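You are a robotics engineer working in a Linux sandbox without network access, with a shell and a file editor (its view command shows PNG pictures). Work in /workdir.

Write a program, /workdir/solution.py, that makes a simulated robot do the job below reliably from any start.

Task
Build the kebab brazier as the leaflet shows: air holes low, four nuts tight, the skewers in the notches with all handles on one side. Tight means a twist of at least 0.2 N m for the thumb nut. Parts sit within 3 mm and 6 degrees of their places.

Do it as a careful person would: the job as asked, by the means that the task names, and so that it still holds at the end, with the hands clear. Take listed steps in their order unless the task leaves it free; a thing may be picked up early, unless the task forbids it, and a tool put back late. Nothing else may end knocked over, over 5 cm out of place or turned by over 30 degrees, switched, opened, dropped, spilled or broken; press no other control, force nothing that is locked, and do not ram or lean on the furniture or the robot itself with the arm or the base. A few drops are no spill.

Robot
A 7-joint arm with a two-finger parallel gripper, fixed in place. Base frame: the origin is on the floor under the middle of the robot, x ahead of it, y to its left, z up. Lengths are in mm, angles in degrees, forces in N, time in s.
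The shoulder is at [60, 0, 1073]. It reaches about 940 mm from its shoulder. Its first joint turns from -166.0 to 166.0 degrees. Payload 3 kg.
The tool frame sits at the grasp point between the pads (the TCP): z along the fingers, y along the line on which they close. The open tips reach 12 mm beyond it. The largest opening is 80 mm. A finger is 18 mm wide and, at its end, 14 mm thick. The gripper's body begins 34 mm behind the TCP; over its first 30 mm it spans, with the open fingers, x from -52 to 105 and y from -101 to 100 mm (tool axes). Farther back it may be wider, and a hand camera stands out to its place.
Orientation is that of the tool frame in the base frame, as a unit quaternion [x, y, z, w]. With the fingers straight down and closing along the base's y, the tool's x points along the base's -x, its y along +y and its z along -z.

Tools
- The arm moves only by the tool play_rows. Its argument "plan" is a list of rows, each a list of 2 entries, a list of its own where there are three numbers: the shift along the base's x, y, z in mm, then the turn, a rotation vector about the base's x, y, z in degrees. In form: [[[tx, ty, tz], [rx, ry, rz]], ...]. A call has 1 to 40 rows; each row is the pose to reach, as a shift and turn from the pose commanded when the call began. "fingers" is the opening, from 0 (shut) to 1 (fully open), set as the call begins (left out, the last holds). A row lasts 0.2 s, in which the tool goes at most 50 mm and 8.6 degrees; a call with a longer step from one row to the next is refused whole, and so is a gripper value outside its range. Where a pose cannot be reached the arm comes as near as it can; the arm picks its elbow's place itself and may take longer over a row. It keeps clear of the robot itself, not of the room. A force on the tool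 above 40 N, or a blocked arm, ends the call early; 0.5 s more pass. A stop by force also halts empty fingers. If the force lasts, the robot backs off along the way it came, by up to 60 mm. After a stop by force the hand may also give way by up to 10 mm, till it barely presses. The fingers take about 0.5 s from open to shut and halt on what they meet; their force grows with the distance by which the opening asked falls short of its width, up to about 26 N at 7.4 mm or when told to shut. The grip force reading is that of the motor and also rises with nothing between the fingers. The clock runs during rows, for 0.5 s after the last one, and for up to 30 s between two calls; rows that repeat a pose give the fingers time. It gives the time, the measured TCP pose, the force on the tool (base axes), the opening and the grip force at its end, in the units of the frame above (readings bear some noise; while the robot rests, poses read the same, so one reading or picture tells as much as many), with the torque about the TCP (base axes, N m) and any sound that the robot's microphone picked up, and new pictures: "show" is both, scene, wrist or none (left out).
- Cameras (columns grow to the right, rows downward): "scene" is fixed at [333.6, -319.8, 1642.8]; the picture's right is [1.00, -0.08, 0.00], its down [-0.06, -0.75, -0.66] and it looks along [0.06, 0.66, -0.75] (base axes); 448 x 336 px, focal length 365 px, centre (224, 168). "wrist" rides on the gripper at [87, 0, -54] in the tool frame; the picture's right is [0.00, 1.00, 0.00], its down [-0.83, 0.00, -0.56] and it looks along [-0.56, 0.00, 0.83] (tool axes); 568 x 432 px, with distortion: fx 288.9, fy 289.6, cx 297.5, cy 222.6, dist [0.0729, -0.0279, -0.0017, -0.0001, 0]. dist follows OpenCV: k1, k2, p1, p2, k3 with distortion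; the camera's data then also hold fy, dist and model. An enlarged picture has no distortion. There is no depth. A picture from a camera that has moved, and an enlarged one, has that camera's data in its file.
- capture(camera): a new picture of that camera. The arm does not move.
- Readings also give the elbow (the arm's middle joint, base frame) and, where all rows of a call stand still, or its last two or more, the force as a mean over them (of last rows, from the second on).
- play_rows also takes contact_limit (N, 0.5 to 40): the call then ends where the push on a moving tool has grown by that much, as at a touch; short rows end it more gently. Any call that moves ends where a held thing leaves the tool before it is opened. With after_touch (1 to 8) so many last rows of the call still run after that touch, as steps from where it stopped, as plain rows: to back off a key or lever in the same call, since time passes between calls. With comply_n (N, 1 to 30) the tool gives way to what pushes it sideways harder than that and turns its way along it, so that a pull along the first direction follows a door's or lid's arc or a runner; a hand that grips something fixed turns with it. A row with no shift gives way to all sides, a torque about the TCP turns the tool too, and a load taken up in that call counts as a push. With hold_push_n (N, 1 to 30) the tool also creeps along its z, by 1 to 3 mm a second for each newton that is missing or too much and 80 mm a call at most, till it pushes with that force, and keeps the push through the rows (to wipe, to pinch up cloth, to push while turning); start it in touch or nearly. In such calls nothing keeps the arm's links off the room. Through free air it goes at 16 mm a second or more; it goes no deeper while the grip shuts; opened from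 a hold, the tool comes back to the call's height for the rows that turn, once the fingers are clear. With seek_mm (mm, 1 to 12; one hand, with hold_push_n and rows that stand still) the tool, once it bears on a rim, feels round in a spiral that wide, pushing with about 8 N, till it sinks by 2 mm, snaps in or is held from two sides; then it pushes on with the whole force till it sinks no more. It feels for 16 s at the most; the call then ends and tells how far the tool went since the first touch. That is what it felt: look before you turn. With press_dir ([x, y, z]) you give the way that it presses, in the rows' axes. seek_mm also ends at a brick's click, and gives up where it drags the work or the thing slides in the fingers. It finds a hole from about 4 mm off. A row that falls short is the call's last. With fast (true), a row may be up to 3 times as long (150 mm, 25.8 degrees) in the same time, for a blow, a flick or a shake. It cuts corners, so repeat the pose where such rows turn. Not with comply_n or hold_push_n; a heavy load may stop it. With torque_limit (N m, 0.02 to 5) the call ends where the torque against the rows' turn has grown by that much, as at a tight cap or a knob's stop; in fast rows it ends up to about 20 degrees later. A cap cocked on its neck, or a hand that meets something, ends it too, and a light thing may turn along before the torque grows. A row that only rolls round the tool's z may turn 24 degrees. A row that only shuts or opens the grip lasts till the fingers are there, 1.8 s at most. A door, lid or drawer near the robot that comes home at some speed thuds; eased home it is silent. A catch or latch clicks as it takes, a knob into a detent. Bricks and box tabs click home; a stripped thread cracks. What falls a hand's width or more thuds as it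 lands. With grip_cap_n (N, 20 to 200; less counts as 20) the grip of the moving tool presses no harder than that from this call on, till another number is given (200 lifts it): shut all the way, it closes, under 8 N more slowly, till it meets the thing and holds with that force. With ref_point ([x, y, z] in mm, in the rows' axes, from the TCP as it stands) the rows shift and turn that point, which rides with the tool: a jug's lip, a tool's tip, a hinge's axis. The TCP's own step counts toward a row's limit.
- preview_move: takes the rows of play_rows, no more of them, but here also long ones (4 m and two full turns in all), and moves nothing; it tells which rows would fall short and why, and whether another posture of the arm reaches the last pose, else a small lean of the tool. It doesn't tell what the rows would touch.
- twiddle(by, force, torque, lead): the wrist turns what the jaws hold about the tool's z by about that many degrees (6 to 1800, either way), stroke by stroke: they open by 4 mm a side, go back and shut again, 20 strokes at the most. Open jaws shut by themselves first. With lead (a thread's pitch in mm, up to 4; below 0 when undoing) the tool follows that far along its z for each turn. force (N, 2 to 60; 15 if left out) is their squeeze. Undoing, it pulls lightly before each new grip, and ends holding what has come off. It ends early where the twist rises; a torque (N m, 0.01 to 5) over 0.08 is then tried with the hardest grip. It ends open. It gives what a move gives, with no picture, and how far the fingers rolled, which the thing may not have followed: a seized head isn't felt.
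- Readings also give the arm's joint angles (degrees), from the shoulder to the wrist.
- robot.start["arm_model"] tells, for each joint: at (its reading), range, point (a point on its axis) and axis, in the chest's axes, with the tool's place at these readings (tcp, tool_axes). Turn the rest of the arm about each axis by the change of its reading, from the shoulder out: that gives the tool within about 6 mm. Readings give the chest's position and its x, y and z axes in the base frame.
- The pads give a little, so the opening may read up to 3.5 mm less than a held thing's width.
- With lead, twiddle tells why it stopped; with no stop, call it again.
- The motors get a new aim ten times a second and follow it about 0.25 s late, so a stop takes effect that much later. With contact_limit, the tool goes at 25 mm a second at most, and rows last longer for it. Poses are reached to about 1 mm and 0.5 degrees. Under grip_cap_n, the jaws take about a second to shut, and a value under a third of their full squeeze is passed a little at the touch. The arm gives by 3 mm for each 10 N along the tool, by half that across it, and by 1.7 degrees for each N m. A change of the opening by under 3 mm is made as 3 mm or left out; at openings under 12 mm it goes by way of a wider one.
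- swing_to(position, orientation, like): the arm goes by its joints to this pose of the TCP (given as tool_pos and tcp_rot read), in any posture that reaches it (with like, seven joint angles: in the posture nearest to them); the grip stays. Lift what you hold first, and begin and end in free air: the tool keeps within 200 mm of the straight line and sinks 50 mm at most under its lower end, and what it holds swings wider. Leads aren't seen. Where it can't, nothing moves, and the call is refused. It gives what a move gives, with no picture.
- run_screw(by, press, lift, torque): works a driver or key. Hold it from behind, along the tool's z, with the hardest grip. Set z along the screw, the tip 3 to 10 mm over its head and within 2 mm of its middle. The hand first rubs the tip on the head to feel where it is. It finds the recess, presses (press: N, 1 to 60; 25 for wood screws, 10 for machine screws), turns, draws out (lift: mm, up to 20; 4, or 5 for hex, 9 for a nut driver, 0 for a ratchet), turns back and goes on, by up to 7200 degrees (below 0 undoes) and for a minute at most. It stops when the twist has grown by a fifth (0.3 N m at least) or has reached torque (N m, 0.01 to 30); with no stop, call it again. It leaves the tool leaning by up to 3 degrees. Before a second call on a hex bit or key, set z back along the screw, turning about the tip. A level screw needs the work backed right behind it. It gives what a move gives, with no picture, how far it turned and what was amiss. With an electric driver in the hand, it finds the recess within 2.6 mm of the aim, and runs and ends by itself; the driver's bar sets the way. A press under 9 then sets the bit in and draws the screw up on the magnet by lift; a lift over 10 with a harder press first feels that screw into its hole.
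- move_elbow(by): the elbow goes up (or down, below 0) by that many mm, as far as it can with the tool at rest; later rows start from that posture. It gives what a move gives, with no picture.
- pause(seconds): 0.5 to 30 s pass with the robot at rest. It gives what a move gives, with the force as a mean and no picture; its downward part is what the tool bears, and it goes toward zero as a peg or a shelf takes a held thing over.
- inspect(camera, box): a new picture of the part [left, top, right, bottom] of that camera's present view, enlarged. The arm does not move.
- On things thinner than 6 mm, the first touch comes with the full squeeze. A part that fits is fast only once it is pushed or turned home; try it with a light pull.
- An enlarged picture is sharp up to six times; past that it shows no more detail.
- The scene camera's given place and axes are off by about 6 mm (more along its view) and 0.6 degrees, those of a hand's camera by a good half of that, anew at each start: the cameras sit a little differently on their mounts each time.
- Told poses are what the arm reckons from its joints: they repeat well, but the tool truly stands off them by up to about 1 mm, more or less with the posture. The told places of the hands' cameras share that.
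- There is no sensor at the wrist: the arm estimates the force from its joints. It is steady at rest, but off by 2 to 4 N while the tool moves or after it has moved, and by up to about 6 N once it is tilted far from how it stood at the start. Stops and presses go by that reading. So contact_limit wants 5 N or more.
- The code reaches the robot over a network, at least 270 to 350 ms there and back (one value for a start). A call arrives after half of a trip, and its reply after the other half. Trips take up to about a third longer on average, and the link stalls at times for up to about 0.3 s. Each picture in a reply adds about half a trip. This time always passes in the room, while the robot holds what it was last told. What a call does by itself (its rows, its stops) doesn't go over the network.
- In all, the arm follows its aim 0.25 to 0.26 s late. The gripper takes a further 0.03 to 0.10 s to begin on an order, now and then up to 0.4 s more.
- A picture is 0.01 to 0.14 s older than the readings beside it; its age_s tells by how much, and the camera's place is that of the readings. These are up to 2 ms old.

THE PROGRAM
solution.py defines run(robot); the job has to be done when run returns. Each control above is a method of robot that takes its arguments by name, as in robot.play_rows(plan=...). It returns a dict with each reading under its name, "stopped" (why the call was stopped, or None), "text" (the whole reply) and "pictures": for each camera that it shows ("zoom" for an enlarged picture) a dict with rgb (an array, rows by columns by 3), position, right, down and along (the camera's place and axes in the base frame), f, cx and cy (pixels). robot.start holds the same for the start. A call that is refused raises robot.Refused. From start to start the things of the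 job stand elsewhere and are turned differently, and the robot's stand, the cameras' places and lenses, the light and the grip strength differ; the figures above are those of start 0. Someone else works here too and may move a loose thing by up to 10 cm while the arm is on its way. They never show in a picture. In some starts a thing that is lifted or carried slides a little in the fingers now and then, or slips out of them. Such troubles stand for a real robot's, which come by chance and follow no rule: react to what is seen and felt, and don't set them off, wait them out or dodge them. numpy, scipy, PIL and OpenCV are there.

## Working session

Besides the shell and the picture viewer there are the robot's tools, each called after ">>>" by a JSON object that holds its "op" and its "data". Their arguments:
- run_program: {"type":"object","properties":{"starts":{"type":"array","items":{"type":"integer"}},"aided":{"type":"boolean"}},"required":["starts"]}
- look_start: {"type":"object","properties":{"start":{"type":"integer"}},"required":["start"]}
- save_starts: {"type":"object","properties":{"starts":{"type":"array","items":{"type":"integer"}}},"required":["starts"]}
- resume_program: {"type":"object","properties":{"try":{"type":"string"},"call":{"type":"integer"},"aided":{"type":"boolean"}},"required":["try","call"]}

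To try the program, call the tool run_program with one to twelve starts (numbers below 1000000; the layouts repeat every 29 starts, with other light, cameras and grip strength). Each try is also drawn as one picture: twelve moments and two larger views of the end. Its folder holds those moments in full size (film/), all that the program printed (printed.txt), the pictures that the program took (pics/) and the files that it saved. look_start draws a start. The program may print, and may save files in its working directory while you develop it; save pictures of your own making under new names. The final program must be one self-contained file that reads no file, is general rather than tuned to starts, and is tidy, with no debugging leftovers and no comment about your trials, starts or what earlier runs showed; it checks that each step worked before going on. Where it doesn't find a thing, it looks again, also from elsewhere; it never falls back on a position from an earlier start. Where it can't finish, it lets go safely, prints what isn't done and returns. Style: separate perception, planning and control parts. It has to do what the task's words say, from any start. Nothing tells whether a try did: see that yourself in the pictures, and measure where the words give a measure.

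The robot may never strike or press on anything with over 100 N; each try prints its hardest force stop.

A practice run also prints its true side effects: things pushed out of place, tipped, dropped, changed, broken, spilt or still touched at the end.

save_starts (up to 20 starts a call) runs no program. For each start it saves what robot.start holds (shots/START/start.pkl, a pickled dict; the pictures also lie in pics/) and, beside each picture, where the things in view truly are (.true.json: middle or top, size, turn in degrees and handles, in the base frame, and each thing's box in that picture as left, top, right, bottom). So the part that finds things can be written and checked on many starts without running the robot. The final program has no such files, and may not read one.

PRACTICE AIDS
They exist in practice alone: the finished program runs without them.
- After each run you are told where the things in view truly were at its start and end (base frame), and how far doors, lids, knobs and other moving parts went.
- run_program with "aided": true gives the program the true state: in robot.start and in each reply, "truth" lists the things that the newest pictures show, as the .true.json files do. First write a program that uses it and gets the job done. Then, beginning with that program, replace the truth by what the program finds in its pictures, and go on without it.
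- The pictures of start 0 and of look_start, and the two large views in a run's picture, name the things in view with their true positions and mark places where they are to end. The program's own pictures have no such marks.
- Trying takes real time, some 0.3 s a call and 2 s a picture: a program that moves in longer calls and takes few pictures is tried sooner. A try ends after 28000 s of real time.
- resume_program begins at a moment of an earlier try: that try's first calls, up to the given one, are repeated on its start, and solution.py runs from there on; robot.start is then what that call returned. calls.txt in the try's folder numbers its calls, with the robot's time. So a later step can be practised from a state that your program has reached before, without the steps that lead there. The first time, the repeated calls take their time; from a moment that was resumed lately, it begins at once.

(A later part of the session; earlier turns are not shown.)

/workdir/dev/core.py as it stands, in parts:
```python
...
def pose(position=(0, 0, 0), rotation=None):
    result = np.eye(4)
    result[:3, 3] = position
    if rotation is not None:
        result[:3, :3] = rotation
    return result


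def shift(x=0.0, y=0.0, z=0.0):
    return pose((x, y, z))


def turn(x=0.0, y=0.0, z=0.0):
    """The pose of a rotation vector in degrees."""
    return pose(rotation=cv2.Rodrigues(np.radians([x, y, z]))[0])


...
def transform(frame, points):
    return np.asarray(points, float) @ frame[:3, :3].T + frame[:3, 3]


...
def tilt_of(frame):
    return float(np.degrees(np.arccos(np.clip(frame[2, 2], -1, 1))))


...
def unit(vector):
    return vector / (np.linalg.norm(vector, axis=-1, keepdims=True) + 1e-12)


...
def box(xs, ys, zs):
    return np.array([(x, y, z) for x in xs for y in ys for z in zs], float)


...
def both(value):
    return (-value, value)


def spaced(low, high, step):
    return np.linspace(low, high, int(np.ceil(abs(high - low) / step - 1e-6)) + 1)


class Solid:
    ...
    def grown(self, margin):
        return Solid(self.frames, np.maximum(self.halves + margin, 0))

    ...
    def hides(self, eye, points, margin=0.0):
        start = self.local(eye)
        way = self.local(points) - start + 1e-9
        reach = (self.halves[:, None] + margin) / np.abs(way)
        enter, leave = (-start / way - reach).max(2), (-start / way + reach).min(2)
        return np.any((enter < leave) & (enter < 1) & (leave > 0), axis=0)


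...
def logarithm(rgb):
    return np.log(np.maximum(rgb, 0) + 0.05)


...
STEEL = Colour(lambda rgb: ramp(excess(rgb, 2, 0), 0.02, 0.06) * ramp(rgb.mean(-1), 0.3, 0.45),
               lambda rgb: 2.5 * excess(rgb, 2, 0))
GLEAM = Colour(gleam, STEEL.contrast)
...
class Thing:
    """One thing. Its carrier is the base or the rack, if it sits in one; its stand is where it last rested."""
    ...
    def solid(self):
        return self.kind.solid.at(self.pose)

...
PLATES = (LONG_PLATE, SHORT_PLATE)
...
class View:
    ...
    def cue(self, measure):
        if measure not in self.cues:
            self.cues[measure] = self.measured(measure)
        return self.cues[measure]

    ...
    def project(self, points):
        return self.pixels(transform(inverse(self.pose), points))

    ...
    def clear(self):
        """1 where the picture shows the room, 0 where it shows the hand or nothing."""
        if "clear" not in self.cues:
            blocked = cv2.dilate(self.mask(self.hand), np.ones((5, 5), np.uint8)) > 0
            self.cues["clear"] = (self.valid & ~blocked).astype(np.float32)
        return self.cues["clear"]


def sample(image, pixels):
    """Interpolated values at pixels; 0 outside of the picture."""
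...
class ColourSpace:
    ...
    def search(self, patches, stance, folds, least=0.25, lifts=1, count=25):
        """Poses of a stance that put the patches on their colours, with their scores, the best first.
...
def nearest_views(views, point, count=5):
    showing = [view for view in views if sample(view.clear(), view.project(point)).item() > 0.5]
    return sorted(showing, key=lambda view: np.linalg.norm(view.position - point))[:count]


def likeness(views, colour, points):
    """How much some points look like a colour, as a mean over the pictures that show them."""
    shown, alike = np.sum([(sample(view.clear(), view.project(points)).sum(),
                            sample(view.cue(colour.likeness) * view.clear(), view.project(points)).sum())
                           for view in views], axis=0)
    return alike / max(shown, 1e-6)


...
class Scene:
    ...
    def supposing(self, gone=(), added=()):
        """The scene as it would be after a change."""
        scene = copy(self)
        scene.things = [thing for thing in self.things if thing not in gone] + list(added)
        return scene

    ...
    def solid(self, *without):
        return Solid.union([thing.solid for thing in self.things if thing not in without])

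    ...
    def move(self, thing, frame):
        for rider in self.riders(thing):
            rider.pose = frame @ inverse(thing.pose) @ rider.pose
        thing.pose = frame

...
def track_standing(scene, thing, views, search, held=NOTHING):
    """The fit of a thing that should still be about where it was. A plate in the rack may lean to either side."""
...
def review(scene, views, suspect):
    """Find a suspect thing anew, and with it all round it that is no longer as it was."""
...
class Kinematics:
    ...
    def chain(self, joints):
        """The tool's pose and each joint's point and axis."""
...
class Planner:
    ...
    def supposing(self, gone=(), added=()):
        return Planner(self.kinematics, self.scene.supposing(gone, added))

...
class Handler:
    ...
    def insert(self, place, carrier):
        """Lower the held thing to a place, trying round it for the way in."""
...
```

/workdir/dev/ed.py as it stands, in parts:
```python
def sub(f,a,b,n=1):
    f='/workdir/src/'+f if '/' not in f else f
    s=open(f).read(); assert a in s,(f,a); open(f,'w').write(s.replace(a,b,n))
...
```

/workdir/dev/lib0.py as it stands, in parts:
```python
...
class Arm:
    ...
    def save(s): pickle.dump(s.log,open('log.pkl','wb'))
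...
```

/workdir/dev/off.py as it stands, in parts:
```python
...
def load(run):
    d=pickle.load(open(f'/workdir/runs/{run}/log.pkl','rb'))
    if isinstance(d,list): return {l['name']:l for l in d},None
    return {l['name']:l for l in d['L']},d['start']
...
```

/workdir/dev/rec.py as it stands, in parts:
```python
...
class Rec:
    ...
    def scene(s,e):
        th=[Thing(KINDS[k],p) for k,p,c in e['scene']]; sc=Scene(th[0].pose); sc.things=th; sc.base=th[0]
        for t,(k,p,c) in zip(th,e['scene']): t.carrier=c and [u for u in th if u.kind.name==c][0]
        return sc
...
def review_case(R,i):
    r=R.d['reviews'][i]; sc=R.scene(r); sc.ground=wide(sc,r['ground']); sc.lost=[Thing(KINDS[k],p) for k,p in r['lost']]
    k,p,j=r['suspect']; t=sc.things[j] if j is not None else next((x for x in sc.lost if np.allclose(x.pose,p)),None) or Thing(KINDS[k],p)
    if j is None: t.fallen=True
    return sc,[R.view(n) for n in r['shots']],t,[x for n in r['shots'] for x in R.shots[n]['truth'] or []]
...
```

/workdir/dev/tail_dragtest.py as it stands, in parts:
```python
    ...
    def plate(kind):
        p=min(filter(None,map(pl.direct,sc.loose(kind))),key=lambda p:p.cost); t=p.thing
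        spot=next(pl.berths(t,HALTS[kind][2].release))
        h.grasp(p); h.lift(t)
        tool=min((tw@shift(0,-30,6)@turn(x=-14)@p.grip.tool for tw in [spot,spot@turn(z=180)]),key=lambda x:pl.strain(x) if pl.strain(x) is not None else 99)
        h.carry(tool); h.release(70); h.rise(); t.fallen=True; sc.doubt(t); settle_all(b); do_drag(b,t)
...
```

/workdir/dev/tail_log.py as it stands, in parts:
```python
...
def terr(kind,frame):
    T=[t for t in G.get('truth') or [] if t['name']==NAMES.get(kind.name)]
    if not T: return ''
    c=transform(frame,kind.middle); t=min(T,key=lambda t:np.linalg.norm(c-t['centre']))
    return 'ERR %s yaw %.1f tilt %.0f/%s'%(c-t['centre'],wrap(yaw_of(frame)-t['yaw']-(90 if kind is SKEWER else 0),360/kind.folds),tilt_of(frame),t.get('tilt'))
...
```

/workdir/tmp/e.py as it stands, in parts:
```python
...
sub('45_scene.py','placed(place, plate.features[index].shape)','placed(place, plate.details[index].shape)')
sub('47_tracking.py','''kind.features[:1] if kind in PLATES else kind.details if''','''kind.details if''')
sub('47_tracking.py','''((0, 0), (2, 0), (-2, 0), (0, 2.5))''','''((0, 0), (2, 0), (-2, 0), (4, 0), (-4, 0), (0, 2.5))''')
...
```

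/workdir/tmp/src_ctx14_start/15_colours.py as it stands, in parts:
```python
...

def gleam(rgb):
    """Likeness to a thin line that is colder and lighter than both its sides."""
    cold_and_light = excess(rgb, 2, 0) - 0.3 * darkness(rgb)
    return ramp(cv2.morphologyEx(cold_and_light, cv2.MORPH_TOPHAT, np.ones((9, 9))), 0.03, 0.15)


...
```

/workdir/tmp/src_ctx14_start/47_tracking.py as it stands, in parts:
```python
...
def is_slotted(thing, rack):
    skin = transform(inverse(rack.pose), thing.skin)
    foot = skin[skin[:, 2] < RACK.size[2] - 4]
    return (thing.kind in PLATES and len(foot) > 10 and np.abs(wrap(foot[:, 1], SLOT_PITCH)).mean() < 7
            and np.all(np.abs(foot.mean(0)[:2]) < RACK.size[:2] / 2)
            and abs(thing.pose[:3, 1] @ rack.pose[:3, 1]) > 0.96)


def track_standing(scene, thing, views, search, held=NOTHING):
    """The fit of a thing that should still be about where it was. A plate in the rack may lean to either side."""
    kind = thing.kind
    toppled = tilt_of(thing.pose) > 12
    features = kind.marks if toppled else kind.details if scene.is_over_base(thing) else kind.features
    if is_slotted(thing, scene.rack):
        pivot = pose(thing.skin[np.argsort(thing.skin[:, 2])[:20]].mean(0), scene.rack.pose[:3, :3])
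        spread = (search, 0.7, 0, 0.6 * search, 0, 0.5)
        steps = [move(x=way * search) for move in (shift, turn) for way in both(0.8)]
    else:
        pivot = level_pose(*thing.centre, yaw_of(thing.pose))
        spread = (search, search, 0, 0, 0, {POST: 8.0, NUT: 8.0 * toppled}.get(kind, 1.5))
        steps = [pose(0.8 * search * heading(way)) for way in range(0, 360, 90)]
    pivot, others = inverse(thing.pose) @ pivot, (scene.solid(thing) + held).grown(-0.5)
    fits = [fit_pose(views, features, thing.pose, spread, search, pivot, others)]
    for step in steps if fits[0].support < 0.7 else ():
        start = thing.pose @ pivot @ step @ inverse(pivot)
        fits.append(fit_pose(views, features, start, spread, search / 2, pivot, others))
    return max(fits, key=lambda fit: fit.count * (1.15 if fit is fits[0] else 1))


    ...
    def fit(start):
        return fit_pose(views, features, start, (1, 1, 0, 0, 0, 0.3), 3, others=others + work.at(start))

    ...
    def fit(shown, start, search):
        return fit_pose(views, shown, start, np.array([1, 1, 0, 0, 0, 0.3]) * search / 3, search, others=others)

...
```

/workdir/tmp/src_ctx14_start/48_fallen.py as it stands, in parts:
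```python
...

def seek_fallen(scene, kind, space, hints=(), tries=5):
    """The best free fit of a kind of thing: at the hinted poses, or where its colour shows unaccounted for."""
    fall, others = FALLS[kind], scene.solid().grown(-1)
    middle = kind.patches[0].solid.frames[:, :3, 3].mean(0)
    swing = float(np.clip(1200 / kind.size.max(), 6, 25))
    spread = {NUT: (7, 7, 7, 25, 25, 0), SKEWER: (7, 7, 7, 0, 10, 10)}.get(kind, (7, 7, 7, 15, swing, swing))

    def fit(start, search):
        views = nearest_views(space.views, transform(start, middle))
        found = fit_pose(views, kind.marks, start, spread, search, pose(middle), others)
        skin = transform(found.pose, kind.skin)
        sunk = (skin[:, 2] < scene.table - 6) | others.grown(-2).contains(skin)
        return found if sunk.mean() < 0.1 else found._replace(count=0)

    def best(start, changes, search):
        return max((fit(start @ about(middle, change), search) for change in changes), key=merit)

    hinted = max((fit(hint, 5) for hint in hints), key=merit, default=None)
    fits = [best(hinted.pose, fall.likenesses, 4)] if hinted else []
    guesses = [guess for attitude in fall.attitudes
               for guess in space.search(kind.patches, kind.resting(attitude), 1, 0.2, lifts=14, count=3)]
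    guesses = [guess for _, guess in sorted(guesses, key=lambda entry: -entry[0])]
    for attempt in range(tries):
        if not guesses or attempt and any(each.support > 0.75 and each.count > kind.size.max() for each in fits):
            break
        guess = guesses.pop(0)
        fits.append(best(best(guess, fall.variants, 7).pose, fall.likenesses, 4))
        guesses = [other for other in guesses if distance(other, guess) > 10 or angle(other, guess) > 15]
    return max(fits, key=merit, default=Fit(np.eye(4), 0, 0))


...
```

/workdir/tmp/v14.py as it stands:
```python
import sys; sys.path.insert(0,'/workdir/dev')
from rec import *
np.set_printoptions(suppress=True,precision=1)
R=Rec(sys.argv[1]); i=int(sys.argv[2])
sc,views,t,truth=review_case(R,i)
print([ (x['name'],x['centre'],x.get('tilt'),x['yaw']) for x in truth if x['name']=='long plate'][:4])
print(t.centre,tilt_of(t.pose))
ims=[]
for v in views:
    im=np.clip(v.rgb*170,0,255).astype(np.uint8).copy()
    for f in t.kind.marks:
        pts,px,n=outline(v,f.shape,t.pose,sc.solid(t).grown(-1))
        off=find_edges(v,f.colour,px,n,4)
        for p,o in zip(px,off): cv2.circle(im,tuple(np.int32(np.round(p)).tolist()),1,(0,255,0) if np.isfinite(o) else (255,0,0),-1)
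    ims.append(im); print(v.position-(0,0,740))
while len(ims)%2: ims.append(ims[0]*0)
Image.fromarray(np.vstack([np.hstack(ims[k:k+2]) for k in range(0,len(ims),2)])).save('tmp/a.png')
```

View /workdir/tmp/a.png

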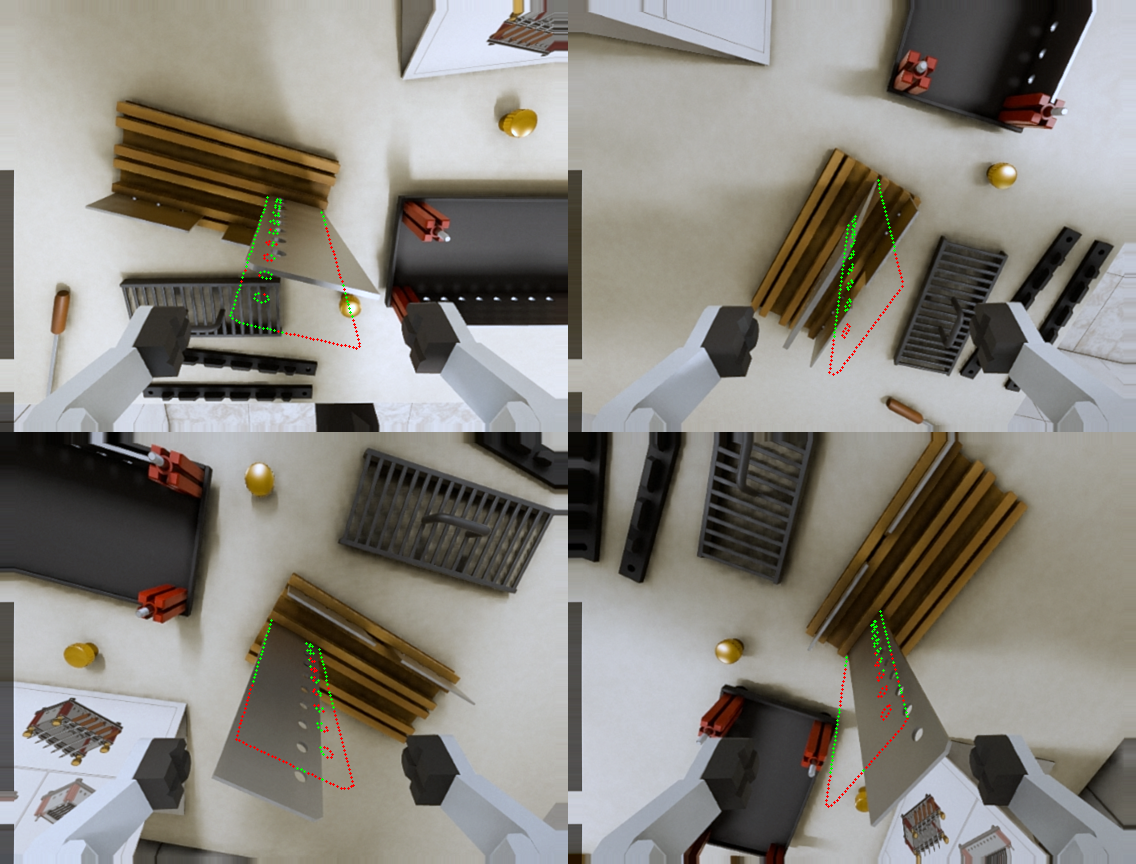

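```bash
cd /workdir; cat > tmp/list14.py <<'E'
import sys,glob,pickle,os
import numpy as np
out=[]
for d in sorted(glob.glob('/workdir/runs/0[45]*_start*')):
    run=d.split('/')[-1]
    if int(run[:3])<40 or not os.path.exists(d+'/rec.pkl'): continue
    try: r=pickle.load(open(d+'/rec.pkl','rb'))
    except Exception as e: print(run,e); continue
    for i,x in enumerate(r.get('reviews',[])):
        k,p,j=x['suspect']
        out.append((run,i,k,round(float(np.degrees(np.arccos(np.clip(p[2,2],-1,1))))),round(abs(float(p[2,0])),1)))
pickle.dump(out,open('/workdir/tmp/reviews14.pkl','wb'))
from collections import Counter
print(Counter(o[2] for o in out))
print([o[:2]+o[3:] for o in out if 'plate' in o[2] and o[4]>0.9])
E
python3 tmp/list14.py; cat dev/par2.sh; cat dev/off.py | head -50; grep -n "def terr" -A8 dev/*.py | head -30
```

```text
Counter({'long plate': 100, 'nut': 74, 'rail': 70, 'short plate': 48, 'skewer': 41, 'post': 31, 'grate': 25, 'rack': 15, 'base': 13})
[('040_start71', 23, 90, 1.0), ('043_start117', 3, 81, 1.0), ('043_start117', 5, 90, 1.0), ('044_start129', 1, 90, 1.0), ('044_start129', 2, 90, 1.0), ('052_start207', 1, 90, 1.0)]
#!/bin/bash
# usage: par2.sh script args...  (splits the args over two cores)
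export OMP_NUM_THREADS=1 OPENBLAS_NUM_THREADS=1; s=$1; shift; A=(); B=(); i=0
for x in "$@"; do if ((i++%2)); then B+=($x); else A+=($x); fi; done
python3 $s "${A[@]}" > /workdir/tmp/o1 2>&1 & python3 $s "${B[@]}" > /workdir/tmp/o2 2>&1; wait; cat /workdir/tmp/o1 /workdir/tmp/o2
import sys,pickle,json,time; sys.path.insert(0,'/workdir/dev')
from core import *
np.set_printoptions(suppress=True,precision=2,linewidth=220)
def load(run):
    d=pickle.load(open(f'/workdir/runs/{run}/log.pkl','rb'))
    if isinstance(d,list): return {l['name']:l for l in d},None
    return {l['name']:l for l in d['L']},d['start']
HE2=pickle.load(open('/workdir/tmp/HE2.pkl','rb'))
def show(v,sc=1,gain=150): return cv2.resize(np.clip(v.rgb[...,::-1]*gain,0,255).astype(np.uint8),None,fx=sc,fy=sc,interpolation=cv2.INTER_CUBIC).copy()
def draw(img,v,features,frame,sc=1,col=(0,255,0),others=NOTHING):
    for f in features:
        _,px,_=outline(v,f.shape,frame,others,3/sc)
        for p in (px+.5)*sc-.5: cv2.circle(img,tuple(int(round(c*16)) for c in p),6,col,-1,cv2.LINE_AA,4)
    return img
def grid(ims,cols,out='/workdir/tmp/a.png'):
    h=max(i.shape[0] for i in ims);w=max(i.shape[1] for i in ims); M=np.zeros(((len(ims)+cols-1)//cols*h,cols*w,3),np.uint8)
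    for k,i in enumerate(ims): M[k//cols*h:k//cols*h+i.shape[0],k%cols*w:k%cols*w+i.shape[1]]=i
    cv2.imwrite(out,M)
NAMES={'post':'corner post','rail':'notched rail','grate':'coal grate','skewer':'short skewer','long plate':'long plate','short plate':'short plate'}
def terr(kind,frame,truth):
    c=transform(frame,kind.middle); T=[t for t in truth if t['name']==NAMES.get(kind.name)]
    if not T: return None
    t=min(T,key=lambda t:np.linalg.norm(c-t['centre']))
    return np.r_[c-t['centre'],wrap(yaw_of(frame)-t['yaw']-(90 if kind is SKEWER else 0),360/max(kind.folds,1))]
def mkshot(l): return Shot(dict(l['pic'],position=transform(l['tool'],(87,0,-54.4))),l['tool'],l['opening'])
def survey(s):
    import os
    D,st=load(f'008_start{s}')
    names=[n for n in D if n[:2]=='sv' and 'z' not in n or n[:3]=='cal']
    shots=[mkshot(D[n]) for n in names]
    c=work_centre(st['pictures']['scene']); c[2]=750
    bal=table_balance([x.picture for x in shots[:5]],c)
    pads=pad_view(shots,bal); first=inverse(pads.told)@pads.pose
    vs=[View(x.picture,first,bal,finger_solid(x.opening).at(x.tool)) for x in shots]
    b=level_pose(*HE2[s][2][:2],740,HE2[s][2][3])
    corr,B=calibrate(vs,pads,shots[0],b)
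    return vs,corr,bal,B,st
def crop(im,v,p,r,sc=1):
    u=((v.project(p)+.5)*sc).astype(int); r=int(r*sc); im=cv2.copyMakeBorder(im,r,r,r,r,0); u=np.clip(u,0,np.array(im.shape[1::-1])-2*r); return im[u[1]:u[1]+2*r,u[0]:u[0]+2*r]
def replay(run):
    d=pickle.load(open(f'/workdir/runs/{run}/survey.pkl','rb')); shots=[Shot(*s) for s in d['shots']]; st=d['start']
    c=work_centre(st['pictures']['scene']); bal=table_balance([x.picture for x in shots[:3]],c)
    pads=pad_view(shots[:3],bal); first=inverse(pads.told)@pads.pose
    V=lambda x,bal:View(x.picture,first,bal,finger_solid(x.opening).at(x.tool))
    b=find_base([V(x,bal) for x in shots[:3]],c); shots=shots[:13]
    bal=table_balance([x.picture for x in shots],b[:3,3]); vs=[V(x,bal) for x in shots]
    corr,B=calibrate(vs,pad_view(shots,bal),shots[0],b)
    return vs,corr,bal,max(BASE.twins(B),key=lambda t:t[:2,1]@B[:2,3]),st
dev/off.py:20:def terr(kind,frame,truth):
dev/off.py-21-    c=transform(frame,kind.middle); T=[t for t in truth if t['name']==NAMES.get(kind.name)]
dev/off.py-22-    if not T: return None
dev/off.py-23-    t=min(T,key=lambda t:np.linalg.norm(c-t['centre']))
dev/off.py-24-    return np.r_[c-t['centre'],wrap(yaw_of(frame)-t['yaw']-(90 if kind is SKEWER else 0),360/max(kind.folds,1))]
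dev/off.py-25-def mkshot(l): return Shot(dict(l['pic'],position=transform(l['tool'],(87,0,-54.4))),l['tool'],l['opening'])
dev/off.py-26-def survey(s):
dev/off.py-27-    import os
dev/off.py-28-    D,st=load(f'008_start{s}')
--
dev/tail_log.py:6:def terr(kind,frame):
dev/tail_log.py-7-    T=[t for t in G.get('truth') or [] if t['name']==NAMES.get(kind.name)]
dev/tail_log.py-8-    if not T: return ''
dev/tail_log.py-9-    c=transform(frame,kind.middle); t=min(T,key=lambda t:np.linalg.norm(c-t['centre']))
dev/tail_log.py-10-    return 'ERR %s yaw %.1f tilt %.0f/%s'%(c-t['centre'],wrap(yaw_of(frame)-t['yaw']-(90 if kind is SKEWER else 0),360/kind.folds),tilt_of(frame),t.get('tilt'))
dev/tail_log.py-11-def six(a,b):
dev/tail_log.py-12-    d=inverse(a)@b; return np.r_[d[:3,3],rotation_between(np.eye(4),d)]
dev/tail_log.py-13-class Spy:
dev/tail_log.py-14-    def __init__(s,r): s.r=r; s.start=r.start; s.Refused=r.Refused; s.n=0
```

```bash
cd /workdir; cp dev/core.py tmp/core_ctx14_base.py; cat > tmp/reg14.py <<'E'
import sys; sys.path.insert(0,'/workdir/dev')
from rec import *
import core
tag,part,kinds=sys.argv[1],int(sys.argv[2]),sys.argv[3].split(',')
cases=[o for o in pickle.load(open('/workdir/tmp/reviews14.pkl','rb')) if any(k in o[2] for k in kinds)]
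out={}; R=None
for o in cases[part::2]:
    run,i=o[:2]
    if R is None or not R.dir.endswith(run): R=Rec(run)
    try: sc,views,t,truth=review_case(R,i)
    except Exception as e: print(run,i,'skip',e); continue
    seeks=[]; f0=core.seek_fallen
    def spy(*a,**k):
        r=f0(*a,**k); seeks.append(tuple(r)); return r
    core.seek_fallen=spy; t0=time.time()
    try: review(sc,views,t)
    finally: core.seek_fallen=f0
    found=t in sc.things
    e=terr(t.kind,t.pose,truth) if found else None
    out[run,i]=dict(kind=t.kind.name,found=found,pose=t.pose,err=e,seeks=seeks,lost=[x.kind.name for x in sc.lost],time=time.time()-t0,carrier=t.carrier and t.carrier.kind.name)
    pickle.dump(out,open(f'/workdir/tmp/reg14_{tag}_{part}.pkl','wb'))
print('done',len(out))
E
export OMP_NUM_THREADS=1 OPENBLAS_NUM_THREADS=1; (python3 tmp/reg14.py base 0 plate > tmp/o1 2>&1 & python3 tmp/reg14.py base 1 plate > tmp/o2 2>&1; wait; cat tmp/o1 tmp/o2)
```

```text
Still running in the background as job /tmp/bash_jobs.1000/0bc604d2839e (pid 15236).
```

```bash
cd /workdir; cat tmp/o1 tmp/o2; cat > tmp/pl14.py <<'E'
import sys; sys.path.insert(0,'/workdir/dev')
from rec import *
np.set_printoptions(suppress=True,precision=2)
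D={}
for p in (0,1): D.update(pickle.load(open(f'/workdir/tmp/reg14_{sys.argv[1]}_{p}.pkl','rb')))
def relief(rgb):
    image=logarithm(rgb)
    return np.hypot(*[np.linalg.norm(cv2.Sobel(image,cv2.CV_32F,*way,scale=1/8),axis=2) for way in ((1,0),(0,1))])
def busy(sc,kind,frame,views,thing):
    half=kind.size[0]/2
    pts=transform(frame,box(spaced(-half+6,half-6,2.5),[0],spaced(21,54,2.5))); vals=[]
    for v in nearest_views(views,transform(frame,kind.middle)):
        facing=np.abs(unit(pts-v.position)@frame[:3,1])>0.3
        px=v.project(pts); ok=facing&(sample(v.clear(),px).ravel()>0.99)&~sc.solid(thing).grown(-1).hides(v.position,pts,2.0)
        vals+=list(sample(v.cue(relief),px).ravel()[ok])
    vals=np.array(vals)
    return len(vals),np.array([np.mean(vals>th) if len(vals) else 0 for th in (0.03,0.05,0.08,0.12)])
R=None
for (run,i),r in sorted(D.items()):
    if R is None or not R.dir.endswith(run): R=Rec(run)
    sc,views,t,truth=review_case(R,i)
    if not r['found']: print(run,i,r['kind'],'LOST',[s[1:] for s in r['seeks']]); continue
    e=r['err']; good=e is not None and np.linalg.norm(e[:3])<6
    n,b=busy(sc,t.kind,r['pose'],views,t)
    print(run,i,r['kind'],'ok ' if good else 'BAD',None if e is None else np.linalg.norm(e[:3]).round(),r['carrier'],'t%.0f'%tilt_of(r['pose']),[s[1:] for s in r['seeks']],n,b)
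E
python3 tmp/pl14.py base > tmp/pl14.txt; grep -c " ok " tmp/pl14.txt; grep -v " ok " tmp/pl14.txt | cut -c1-150; echo; grep " ok " tmp/pl14.txt | awk '{print}' | sed 's/.*\] \([0-9]*\) \[/\1 /; s/\]//' | sort -k3 -n -r | head -12
```

```text
done 74
done 74
126
040_start71 23 long plate BAD 93.0 None t164 [(262, 453), (129, 156)] 2241 [0.96 0.87 0.7  0.54]
040_start71 24 long plate BAD 112.0 None t13 [(293, 348), (105, 119)] 1878 [0.87 0.79 0.67 0.54]
040_start71 25 long plate BAD 112.0 None t13 [(332, 421), (64, 67)] 2046 [0.85 0.77 0.66 0.51]
040_start71 26 long plate BAD 105.0 None t13 [(154, 198), (135, 249)] 2017 [0.86 0.77 0.65 0.51]
040_start71 27 long plate BAD 112.0 None t13 [(211, 285)] 2048 [0.84 0.77 0.68 0.57]
040_start71 28 long plate BAD 112.0 None t13 [(217, 308)] 2490 [0.82 0.7  0.61 0.51]
040_start71 29 long plate BAD 112.0 None t13 [(269, 466)] 2490 [0.8  0.7  0.59 0.49]
043_start119 2 long plate BAD 158.0 rack t2 [(173, 226)] 915 [0.94 0.77 0.63 0.47]
044_start124 0 long plate BAD 182.0 None t4 [(242, 368), (93, 131), (99, 158)] 1803 [0.81 0.71 0.6  0.51]
044_start124 1 long plate BAD 88.0 None t12 [(263, 373)] 3489 [0.81 0.72 0.58 0.39]
044_start129 2 long plate BAD 44.0 rack t3 [(256, 478)] 1233 [0.92 0.76 0.6  0.45]
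052_start207 1 long plate BAD 111.0 rack t2 [(187, 331)] 206 [0.6  0.33 0.31 0.25]
052_start207 2 long plate BAD 315.0 None t69 [(173, 251)] 2209 [0.64 0.57 0.51 0.46]
052_start207 3 long plate BAD 307.0 None t32 [(251, 452)] 3038 [0.65 0.53 0.36 0.23]
052_start207 4 long plate BAD 303.0 None t30 [(258, 454)] 2629 [0.62 0.49 0.35 0.27]
052_start207 5 long plate BAD 306.0 None t30 [(272, 470)] 2781 [0.63 0.48 0.34 0.27]
052_start207 6 long plate BAD 305.0 None t30 [(274, 478)] 3163 [0.67 0.54 0.37 0.23]
052_start207 7 long plate BAD 144.0 None t14 [(137, 211)] 755 [0.94 0.86 0.72 0.54]
052_start207 8 long plate BAD 113.0 rack t2 [(353, 548)] 2318 [0.9  0.73 0.59 0.48]
052_start207 9 long plate BAD 299.0 None t31 [(203, 310), (183, 285)] 393 [1.   0.98 0.94 0.87]
052_start207 10 long plate LOST [(267, 559)]
052_start207 11 long plate BAD 252.0 None t48 [(224, 429)] 1800 [0.85 0.74 0.54 0.31]

8 1. 1. 1. 1.
1245 0.99 0.91 0.63 0.33
1107 0.97 0.79 0.5  0.32
525 0.94 0.68 0.37 0.2 
1180 0.81 0.62 0.35 0.25
898 0.72 0.54 0.38 0.27
525 0.84 0.54 0.27 0.12
2378 0.77 0.5  0.29 0.15
2412 0.76 0.48 0.25 0.15
2407 0.75 0.48 0.27 0.15
2408 0.74 0.47 0.27 0.14
681 0.69 0.46 0.33 0.22
```

```bash
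cd /workdir; grep " ok " tmp/pl14.txt | python3 -c "
import sys,re
L=[]
for l in sys.stdin:
    m=re.search(r'(\d+) \[([\d. ]+)\]\s*$',l); v=[float(x) for x in m.group(2).split()]; L.append((v[2],l.strip()))
L.sort(reverse=True)
for v,l in L[:32]: print(l[:140])
import numpy as np; print(np.percentile([v for v,l in L],[10,25,50,75,90]))"
```

```text
043_start101 0 short plate ok  1.0 rack t0 [(146, 165)] 8 [1. 1. 1. 1.]
043_start118 0 long plate ok  1.0 rack t4 [(302, 351)] 1245 [0.99 0.91 0.63 0.33]
043_start106 1 long plate ok  0.0 rack t2 [(240, 277)] 1107 [0.97 0.79 0.5  0.32]
051_start182 0 short plate ok  1.0 rack t0 [(119, 159)] 898 [0.72 0.54 0.38 0.27]
049_start132 1 short plate ok  1.0 rack t6 [(158, 237)] 525 [0.94 0.68 0.37 0.2 ]
042_start97 0 long plate ok  6.0 rack t6 [(288, 447)] 1180 [0.81 0.62 0.35 0.25]
043_start101 1 short plate ok  2.0 rack t6 [(171, 225)] 681 [0.69 0.46 0.33 0.22]
040_start71 10 short plate ok  1.0 rack t1 [(110, 182)] 525 [0.69 0.45 0.31 0.23]
040_start71 16 short plate ok  0.0 rack t0 [(121, 165)] 525 [0.68 0.42 0.3  0.14]
044_start124 6 long plate ok  1.0 rack t6 [(231, 293)] 2378 [0.77 0.5  0.29 0.15]
040_start71 7 short plate ok  1.0 rack t0 [(125, 158)] 525 [0.68 0.42 0.29 0.16]
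040_start71 18 short plate ok  1.0 rack t0 [(130, 205)] 525 [0.65 0.42 0.29 0.17]
045_start125 1 short plate ok  0.0 rack t3 [(116, 172)] 562 [0.67 0.42 0.28 0.14]
040_start71 15 short plate ok  1.0 rack t0 [(133, 165)] 525 [0.62 0.42 0.28 0.14]
040_start71 14 short plate ok  1.0 rack t0 [(125, 166)] 525 [0.66 0.44 0.28 0.17]
040_start71 11 short plate ok  1.0 rack t0 [(126, 188)] 525 [0.65 0.43 0.28 0.11]
052_start206 1 short plate ok  2.0 rack t5 [(127, 170)] 1050 [0.59 0.44 0.27 0.16]
044_start124 8 long plate ok  1.0 rack t6 [(243, 287)] 2407 [0.75 0.48 0.27 0.15]
044_start124 14 long plate ok  1.0 rack t6 [(255, 267)] 2439 [0.74 0.46 0.27 0.16]
044_start124 12 long plate ok  1.0 rack t6 [(253, 265)] 2408 [0.74 0.47 0.27 0.14]
043_start117 2 short plate ok  2.0 rack t1 [(131, 168)] 525 [0.84 0.54 0.27 0.12]
040_start71 20 short plate ok  1.0 rack t0 [(119, 176)] 525 [0.64 0.43 0.27 0.14]
040_start71 19 short plate ok  1.0 rack t0 [(125, 157)] 525 [0.6  0.4  0.27 0.13]
043_start104 1 short plate ok  1.0 rack t0 [(134, 174)] 525 [0.54 0.38 0.26 0.11]
040_start71 6 short plate ok  1.0 rack t0 [(155, 276)] 525 [0.65 0.41 0.26 0.17]
040_start71 5 short plate ok  1.0 rack t0 [(159, 275)] 525 [0.62 0.4  0.26 0.14]
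040_start71 17 short plate ok  1.0 rack t0 [(118, 162)] 525 [0.59 0.43 0.26 0.14]
044_start124 10 long plate ok  1.0 rack t6 [(255, 267)] 2412 [0.76 0.48 0.25 0.15]
040_start71 12 short plate ok  1.0 rack t0 [(127, 158)] 525 [0.62 0.39 0.25 0.11]
046_start127 1 long plate ok  0.0 rack t0 [(360, 410)] 1245 [0.72 0.45 0.24 0.12]
044_start124 16 long plate ok  1.0 rack t6 [(357, 569)] 2376 [0.73 0.45 0.24 0.14]
043_start104 2 short plate ok  1.0 rack t0 [(172, 229)] 525 [0.54 0.35 0.24 0.11]
[0.   0.   0.03 0.24 0.28]
```

```bash
cd /workdir; grep " ok " tmp/pl14.txt | grep -v " rack t[0-9] \| rack t1[01] " | python3 -c "
import sys,re
L=[]
for l in sys.stdin:
    m=re.search(r'(\d+) \[([\d. ]+)\]\s*$',l); v=[float(x) for x in m.group(2).split()]; L.append((v[2],l.strip()))
L.sort(reverse=True)
for v,l in L[:14]: print(l[:140])
print(len(L))"; cat > tmp/pl15.py <<'E'
import sys; sys.path.insert(0,'/workdir/dev')
from rec import *
D={}
for p in (0,1): D.update(pickle.load(open(f'/workdir/tmp/reg14_{sys.argv[1]}_{p}.pkl','rb')))
R=None; rows=[]
for (run,i),r in sorted(D.items()):
    if not r['found'] or r['carrier']!='rack' or tilt_of(r['pose'])>12: continue
    if R is None or not R.dir.endswith(run): R=Rec(run)
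    sc,views,t,truth=review_case(R,i); k=t.kind
    e=r['err']; good=e is not None and np.linalg.norm(e[:3])<8
    sc2=sc.supposing([t]); near=nearest_views(views,transform(r['pose'],k.middle))
    f=track_standing(sc2,Thing(k,r['pose']),near,3)
    top=transform(r['pose'],box(spaced(-k.size[0]/2+4,k.size[0]/2-4,4),[0],[60]))
    rows.append((f.support,run,i,k.name,'ok' if good else 'BAD',f.count,f.tried,'gleam %.2f'%likeness(near,GLEAM,top),'steel %.2f'%likeness(near,STEEL,top)))
for r in sorted(rows)[:16]: print('%.2f'%r[0],*r[1:])
print(len(rows),[r for r in rows if r[4]=='BAD'])
E
python3 tmp/pl15.py base
```

```text
044_start126 0 long plate ok  1.0 None t178 [(546, 661)] 1075 [0.74 0.43 0.16 0.08]
040_start88 1 long plate ok  1.0 None t0 [(521, 644)] 2153 [0.43 0.23 0.14 0.11]
043_start119 3 long plate ok  4.0 None t3 [(428, 560)] 1243 [0.31 0.18 0.1  0.08]
044_start124 9 long plate ok  1.0 None t53 [(501, 611)] 4980 [0.24 0.11 0.05 0.02]
044_start124 7 long plate ok  1.0 None t53 [(499, 610)] 4980 [0.24 0.11 0.05 0.02]
044_start124 4 long plate ok  1.0 None t53 [(496, 608)] 4980 [0.25 0.11 0.05 0.03]
044_start124 17 long plate ok  1.0 None t53 [(506, 613)] 4980 [0.24 0.12 0.05 0.03]
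044_start124 15 long plate ok  1.0 None t53 [(506, 612)] 4980 [0.25 0.11 0.05 0.02]
044_start124 13 long plate ok  1.0 None t53 [(513, 612)] 4980 [0.24 0.11 0.05 0.02]
044_start124 11 long plate ok  1.0 None t53 [(502, 609)] 4980 [0.24 0.11 0.05 0.02]
040_start71 22 long plate ok  2.0 None t90 [(470, 693), (124, 149)] 819 [0.18 0.08 0.05 0.02]
044_start129 1 long plate ok  3.0 rack t90 [(349, 518)] 2078 [0.19 0.07 0.04 0.02]
044_start124 2 long plate ok  3.0 None t12 [(411, 540), (121, 209)] 855 [0.66 0.25 0.04 0.  ]
044_start126 1 long plate ok  1.0 None t28 [(488, 628), (490, 656)] 3481 [0.21 0.07 0.03 0.02]
82
0.26 052_start207 8 long plate BAD 241 940 gleam 0.32 steel 0.00
0.31 052_start207 1 long plate BAD 276 882 gleam 0.31 steel 0.00
0.34 044_start129 2 long plate BAD 295 870 gleam 0.22 steel 0.00
0.45 043_start119 2 long plate BAD 206 462 gleam 0.59 steel 0.00
0.76 052_start206 0 long plate ok 722 948 gleam 0.00 steel 0.00
0.78 040_start71 8 short plate ok 329 424 gleam 0.60 steel 0.04
0.79 040_start71 9 short plate ok 334 424 gleam 0.61 steel 0.02
0.79 040_start71 3 short plate ok 336 424 gleam 0.49 steel 0.03
0.81 040_start71 13 short plate ok 343 424 gleam 0.62 steel 0.03
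0.81 040_start71 4 short plate ok 346 426 gleam 0.61 steel 0.04
0.82 044_start129 11 long plate ok 727 892 gleam 0.01 steel 0.00
0.83 044_start126 2 short plate ok 343 414 gleam 0.74 steel 0.01
0.85 044_start129 8 long plate ok 752 888 gleam 0.65 steel 0.00
0.85 044_start124 14 long plate ok 787 922 gleam 0.74 steel 0.05
0.86 045_start125 1 short plate ok 369 430 gleam 0.77 steel 0.07
0.86 044_start124 12 long plate ok 792 920 gleam 0.75 steel 0.05
48 [(0.4458874458874459, '043_start119', 2, 'long plate', 'BAD', 206, 462, 'gleam 0.59', 'steel 0.00'), (0.3390804597701149, '044_start129', 2, 'long plate', 'BAD', 295, 870, 'gleam 0.22', 'steel 0.00'), (0.3129251700680272, '052_start207', 1, 'long plate', 'BAD', 276, 882, 'gleam 0.31', 'steel 0.00'), (0.25638297872340426, '052_start207', 8, 'long plate', 'BAD', 241, 940, 'gleam 0.32', 'steel 0.00')]
```

```bash
cd /workdir; python3 - <<'E'
import sys; sys.path.insert(0,'dev')
from ed import *
sub('47_tracking.py','''        steps = [move(x=way * search) for move in (shift, turn) for way in both(0.8)]
''','''        steps = [move(x=way * search) for move in (shift, turn) for way in both(0.8)]
        steps += [turn(x=lean) for lean in range(-7, 8) if toppled]
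''')
sub('15_colours.py','''def gleam(rgb):''','''def relief(rgb):
    """How steeply the colour changes."""
    return np.linalg.norm(np.gradient(logarithm(rgb), axis=(0, 1)), axis=(0, 3))


def gleam(rgb):''')
sub('48_fallen.py','''def seek_fallen(''','''def is_credible(scene, plate, views):
    """Whether a plate can be where it seems. Bars and slots have edges like its own, but its face would hide them."""
    views = nearest_views(views, plate.centre)
    if tilt_of(plate.pose) < 12 and is_slotted(plate, scene.rack):
        return track_standing(scene, plate, views, 6).support > 0.6
    face = transform(plate.pose, box(spaced(*both(plate.kind.size[0] / 2 - 6), 2.5), [0], spaced(21, 54, 2.5)))
    others, reliefs = scene.solid().grown(-1), []
    for view in views:
        facing = np.abs(unit(face - view.position) @ plate.pose[:3, 1]) > 0.3
        pixels = view.project(face[facing & ~others.hides(view.position, face, 2.0)])
        reliefs += list(sample(view.cue(relief), pixels)[sample(view.clear(), pixels) > 0.99])
    return np.sum(np.array(reliefs) > 0.08) <= 0.25 * len(reliefs)


def seek_fallen(''')
sub('48_fallen.py','''    hinted = max((fit(hint, 5) for hint in hints), key=merit, default=None)
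    fits = [best(hinted.pose, fall.likenesses, 4)] if hinted else []
''','''    def vetted(start):
        found = best(start, fall.likenesses, 4)
        return [found] if kind not in PLATES or is_credible(scene, Thing(kind, found.pose), space.views) else []

    hinted = sorted((fit(hint, 5) for hint in hints), key=merit, reverse=True)
    fits = list(islice(chain.from_iterable(vetted(each.pose) for each in hinted), 1))
''')
sub('48_fallen.py','''        fits.append(best(best(guess, fall.variants, 7).pose, fall.likenesses, 4))
''','''        fits += vetted(best(guess, fall.variants, 7).pose)
''')
E
python3 dev/build.py dev/tail_log.py; python3 tmp/r2.py 052_start207:1,2,3,8 044_start129:1,2 043_start117:3,5 040_start71:23 043_start119:2 044_start124:0,1
```

```text
built 2934 lines
052_start207 1 long plate 16s lost [] | long plate rack t90 [ 0.4  0.7  0.3 -0.3]
052_start207 2 long plate 16s lost ['long plate'] | rack None t0 13.426307233242555 | short plate rack t6 [ 1.2 -0.2 -0.  -0.1] | short plate rack t5 [-0.4 -0.3 -0.2 -0.2]
052_start207 3 long plate 14s lost ['long plate']
052_start207 8 long plate 17s lost [] | long plate None t145 [-295.8 -137.5  -87.6  -80.8]
044_start129 1 long plate 16s lost [] | long plate rack t90 [-0.6 -0.3  0.1 -0.2]
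044_start129 2 long plate 16s lost ['long plate']
043_start117 3 long plate 20s lost [] | grate None t0 [ 2.2  2.4  0.7 -0.1] | long plate None t90 [-0.5  0.9  1.2 -0.3]
043_start117 5 long plate 18s lost ['short plate'] | long plate None t122 [-1.4 -0.3  1.   0.4]
040_start71 23 long plate 27s lost [] | rack None t0 1.8130355043674604 | short plate rack t0 [ 0.7 -1.1 -0.4  0.1] | long plate None t67 [-241.8 -209.8  -98.7  -88. ] | short plate None t80 [-118.1 -160.   -28.3   -3. ]
043_start119 2 long plate 20s lost ['long plate']
044_start124 0 long plate 41s lost ['long plate', 'short plate', 'short plate']
044_start124 1 long plate 18s lost ['long plate']
```

```bash
cd /workdir; python3 tmp/v14.py 044_start129 2; cp tmp/a.png tmp/b.png; python3 tmp/v14.py 044_start124 0;  python3 -c "
from PIL import Image
a,b=Image.open('/workdir/tmp/b.png'),Image.open('/workdir/tmp/a.png')
w,h=a.size; c=Image.new('RGB',(w*2,h)); c.paste(a,(0,0)); c.paste(b,(w,0)); c.resize((w*3//2,h*3//4),Image.LANCZOS).save('/workdir/tmp/a.png')"
```

```text
[('long plate', [429.0, 695.0, 853.0], 90, -137.0), ('long plate', [439.0, 745.0, 775.0], 0, -45.0), ('long plate', [429.0, 695.0, 853.0], 90, -137.0), ('long plate', [439.0, 745.0, 775.0], 0, -45.0)]
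[435.9 687.3 853.2] 90.0
[471.8 698.5 324.6]
[487.1 585.3 325. ]
[358.8 550.4 325.2]
[320.9 670.9 325.3]
[('long plate', [449.0, 606.0, 792.0], 14, -43.0), ('long plate', [449.0, 721.0, 775.0], 0, -43.0), ('long plate', [449.0, 606.0, 792.0], 14, -43.0), ('long plate', [449.0, 721.0, 775.0], 0, -43.0)]
[477.4 569.3 866.4] 0.11463411528267468
[547.  626.3 313.9]
[550.5 517.5 314.1]
[425.1 496.5 314. ]
[400.1 614.4 313.9]
```

View /workdir/tmp/a.png

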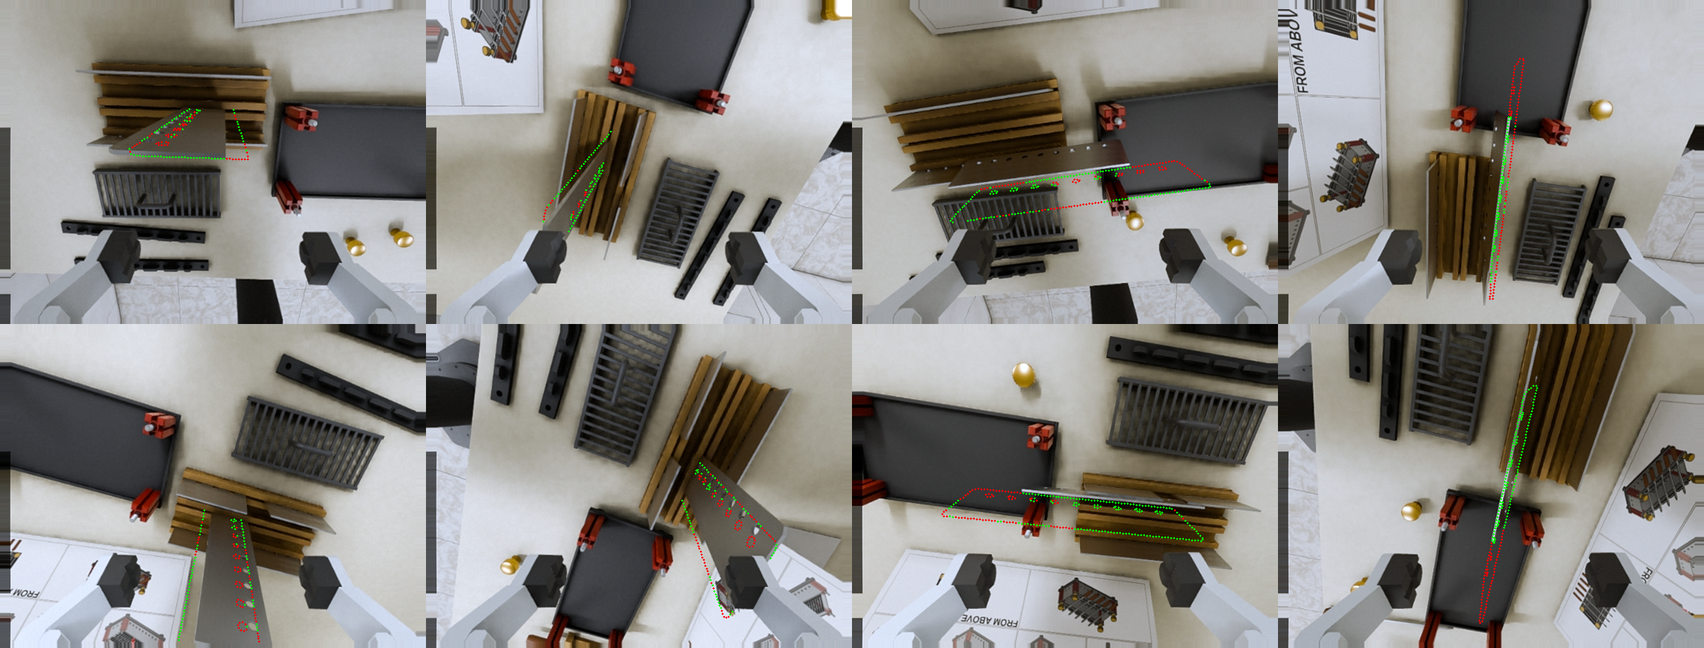

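```bash
cd /workdir; python3 - <<'E'
import sys; sys.path.insert(0,'dev')
from ed import *
sub('47_tracking.py','''        steps += [turn(x=lean) for lean in range(-7, 8) if toppled]
''','''        if toppled:
            steps = [shift(along * search) @ turn(x=lean) for along in range(-2, 3) for lean in spaced(-6.5, 6.5, 1.3)]
''')
E
python3 dev/build.py dev/tail_log.py; python3 tmp/r2.py 052_start207:1 044_start129:1,2; cat dev/tail_stress.py dev/tail_notight.py dev/sdig.sh; cat > tmp/cmp14.py <<'E'
import sys,pickle,numpy as np
def load(t):
    D={}
    for p in (0,1): D.update(pickle.load(open(f'/workdir/tmp/reg14_{t}_{p}.pkl','rb')))
    return D
A,B=load(sys.argv[1]),load(sys.argv[2])
def st(r): return 'LOST' if not r['found'] else 'unk' if r['err'] is None else 'ok' if np.linalg.norm(r['err'][:3])<7 else 'BAD'
from collections import Counter
print(Counter((st(A[k]),st(B[k])) for k in B if k in A), 'time',np.mean([r['time'] for r in A.values()]).round(1),np.mean([r['time'] for r in B.values()]).round(1))
for k in sorted(B):
    if k in A and (st(B[k])=='BAD' or st(A[k])=='ok' and st(B[k])!='ok' or set(B[k]['lost'])-set(A[k]['lost'])-{B[k]['kind']}): print(k,A[k]['kind'],st(A[k]),st(B[k]),[s[1:] for s in A[k]['seeks']],[s[1:] for s in B[k]['seeks']],A[k]['lost'],B[k]['lost'])
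E
export OMP_NUM_THREADS=1 OPENBLAS_NUM_THREADS=1; nohup bash -c "python3 tmp/reg14.py v1 0 plate > tmp/o1 2>&1 & python3 tmp/reg14.py v1 1 plate > tmp/o2 2>&1; wait; python3 tmp/cmp14.py base v1 > tmp/o3" > /dev/null 2>&1 &
```

```text
built 2935 lines
052_start207 1 long plate 17s lost ['long plate']
044_start129 1 long plate 19s lost [] | long plate rack t90 [-0.5 -0.2 -2.6  9.1]
044_start129 2 long plate 17s lost [] | long plate rack t90 [-0.8  0.1  0.2  1.7]
import zlib
class Stress:
    left=None; rng=None; count={}
_lift,_play,_swing=Handler.lift,Arm.play,Arm.swing
GROUPS=[{'long plate':0.6,'short plate':0.6},{'post':0.25,'grate':0.6,'rail':0.7,'nut':0.6,'skewer':0.4}]
def lift(h,thing):
    S=Stress
    if S.rng is None:
        S.rng=np.random.default_rng(zlib.crc32(h.scene.base.pose.tobytes())); S.h=h; S.group=GROUPS[GROUP if GROUP is not None else int(S.rng.integers(2))]
    S.left=None
    if not thing.fallen and S.rng.random()<S.group.get(thing.kind.name,0) and S.count.get(thing.kind,0)<3:
        S.count[thing.kind]=S.count.get(thing.kind,0)+1; S.left=S.at=S.rng.uniform(*DROP_TIMES)
    _lift(h,thing)
def let_fall(a,poses):
    P('DROP',Stress.h.held.kind.name,'%.1f'%Stress.at); Stress.left=None
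    _play(a,poses,a.opening+14); a.set_opening(0); a.stopped='dropped'
def play(a,poses,opening=None,**o):
    S=Stress
    if o or opening is not None: S.left=None
    if S.left is not None and S.h.held is not None:
        k=int(max(S.left,0)/0.2); S.left-=0.2*len(poses)+0.85
        if k<len(poses):
            if k: _play(a,poses[:k])
            if not a.stopped or not k: let_fall(a,(poses[k:]+poses[-1:]*3)[:3])
            return
    _play(a,poses,opening,**o)
Handler.lift,Arm.play=lift,play
GROUP=None; DROP_TIMES=(1.5,7.0)
def _tighten(self,plan): plan.thing.tight=True
Handler.tighten=_tighten
#!/bin/bash
for d in /workdir/runs/$1_start${2:-*}; do echo "== ${d##*/} $(head -1 $d/printed.txt 2>/dev/null)"; grep "DROP\|SETBACK\|FOUND\|LOST\|PUTDOWN\|LETGO\|swung\|Error\|STOP.*limit\|PLAN.* \(turn\|tow\|drag\)" $d/out.txt | grep -v "slipped out" | cut -c1-125 | awk '{k=$0; sub(/^ *[0-9]+ /,"",k); gsub(/[-0-9.#]+/,"",k); gsub(/ +/," ",k); c[k]++; if ($0 ~ /DROP/) delete c; if (c[k]<=1 || $0 ~ /PLAN/) print}' ; done | sed 's/tilt [0-9]* \([a-zA-Z]*\) ERR.*tilt/\1/; s/array//g; s/  */ /g; s/\. / /g; s/\.\]/]/g; s/ cost.*//; s/ STOP play_rows stopped in row/STOP/' | awk '/DROP/{printf "\n%s |",$0; next} /^==/{printf "\n%s",$0; next} {$1=""; printf "%s;",$0}'; echo
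```

```bash
cd /workdir; sleep 570; cat tmp/o1 tmp/o2 tmp/o3 2>/dev/null
```

```text
(no output)
```

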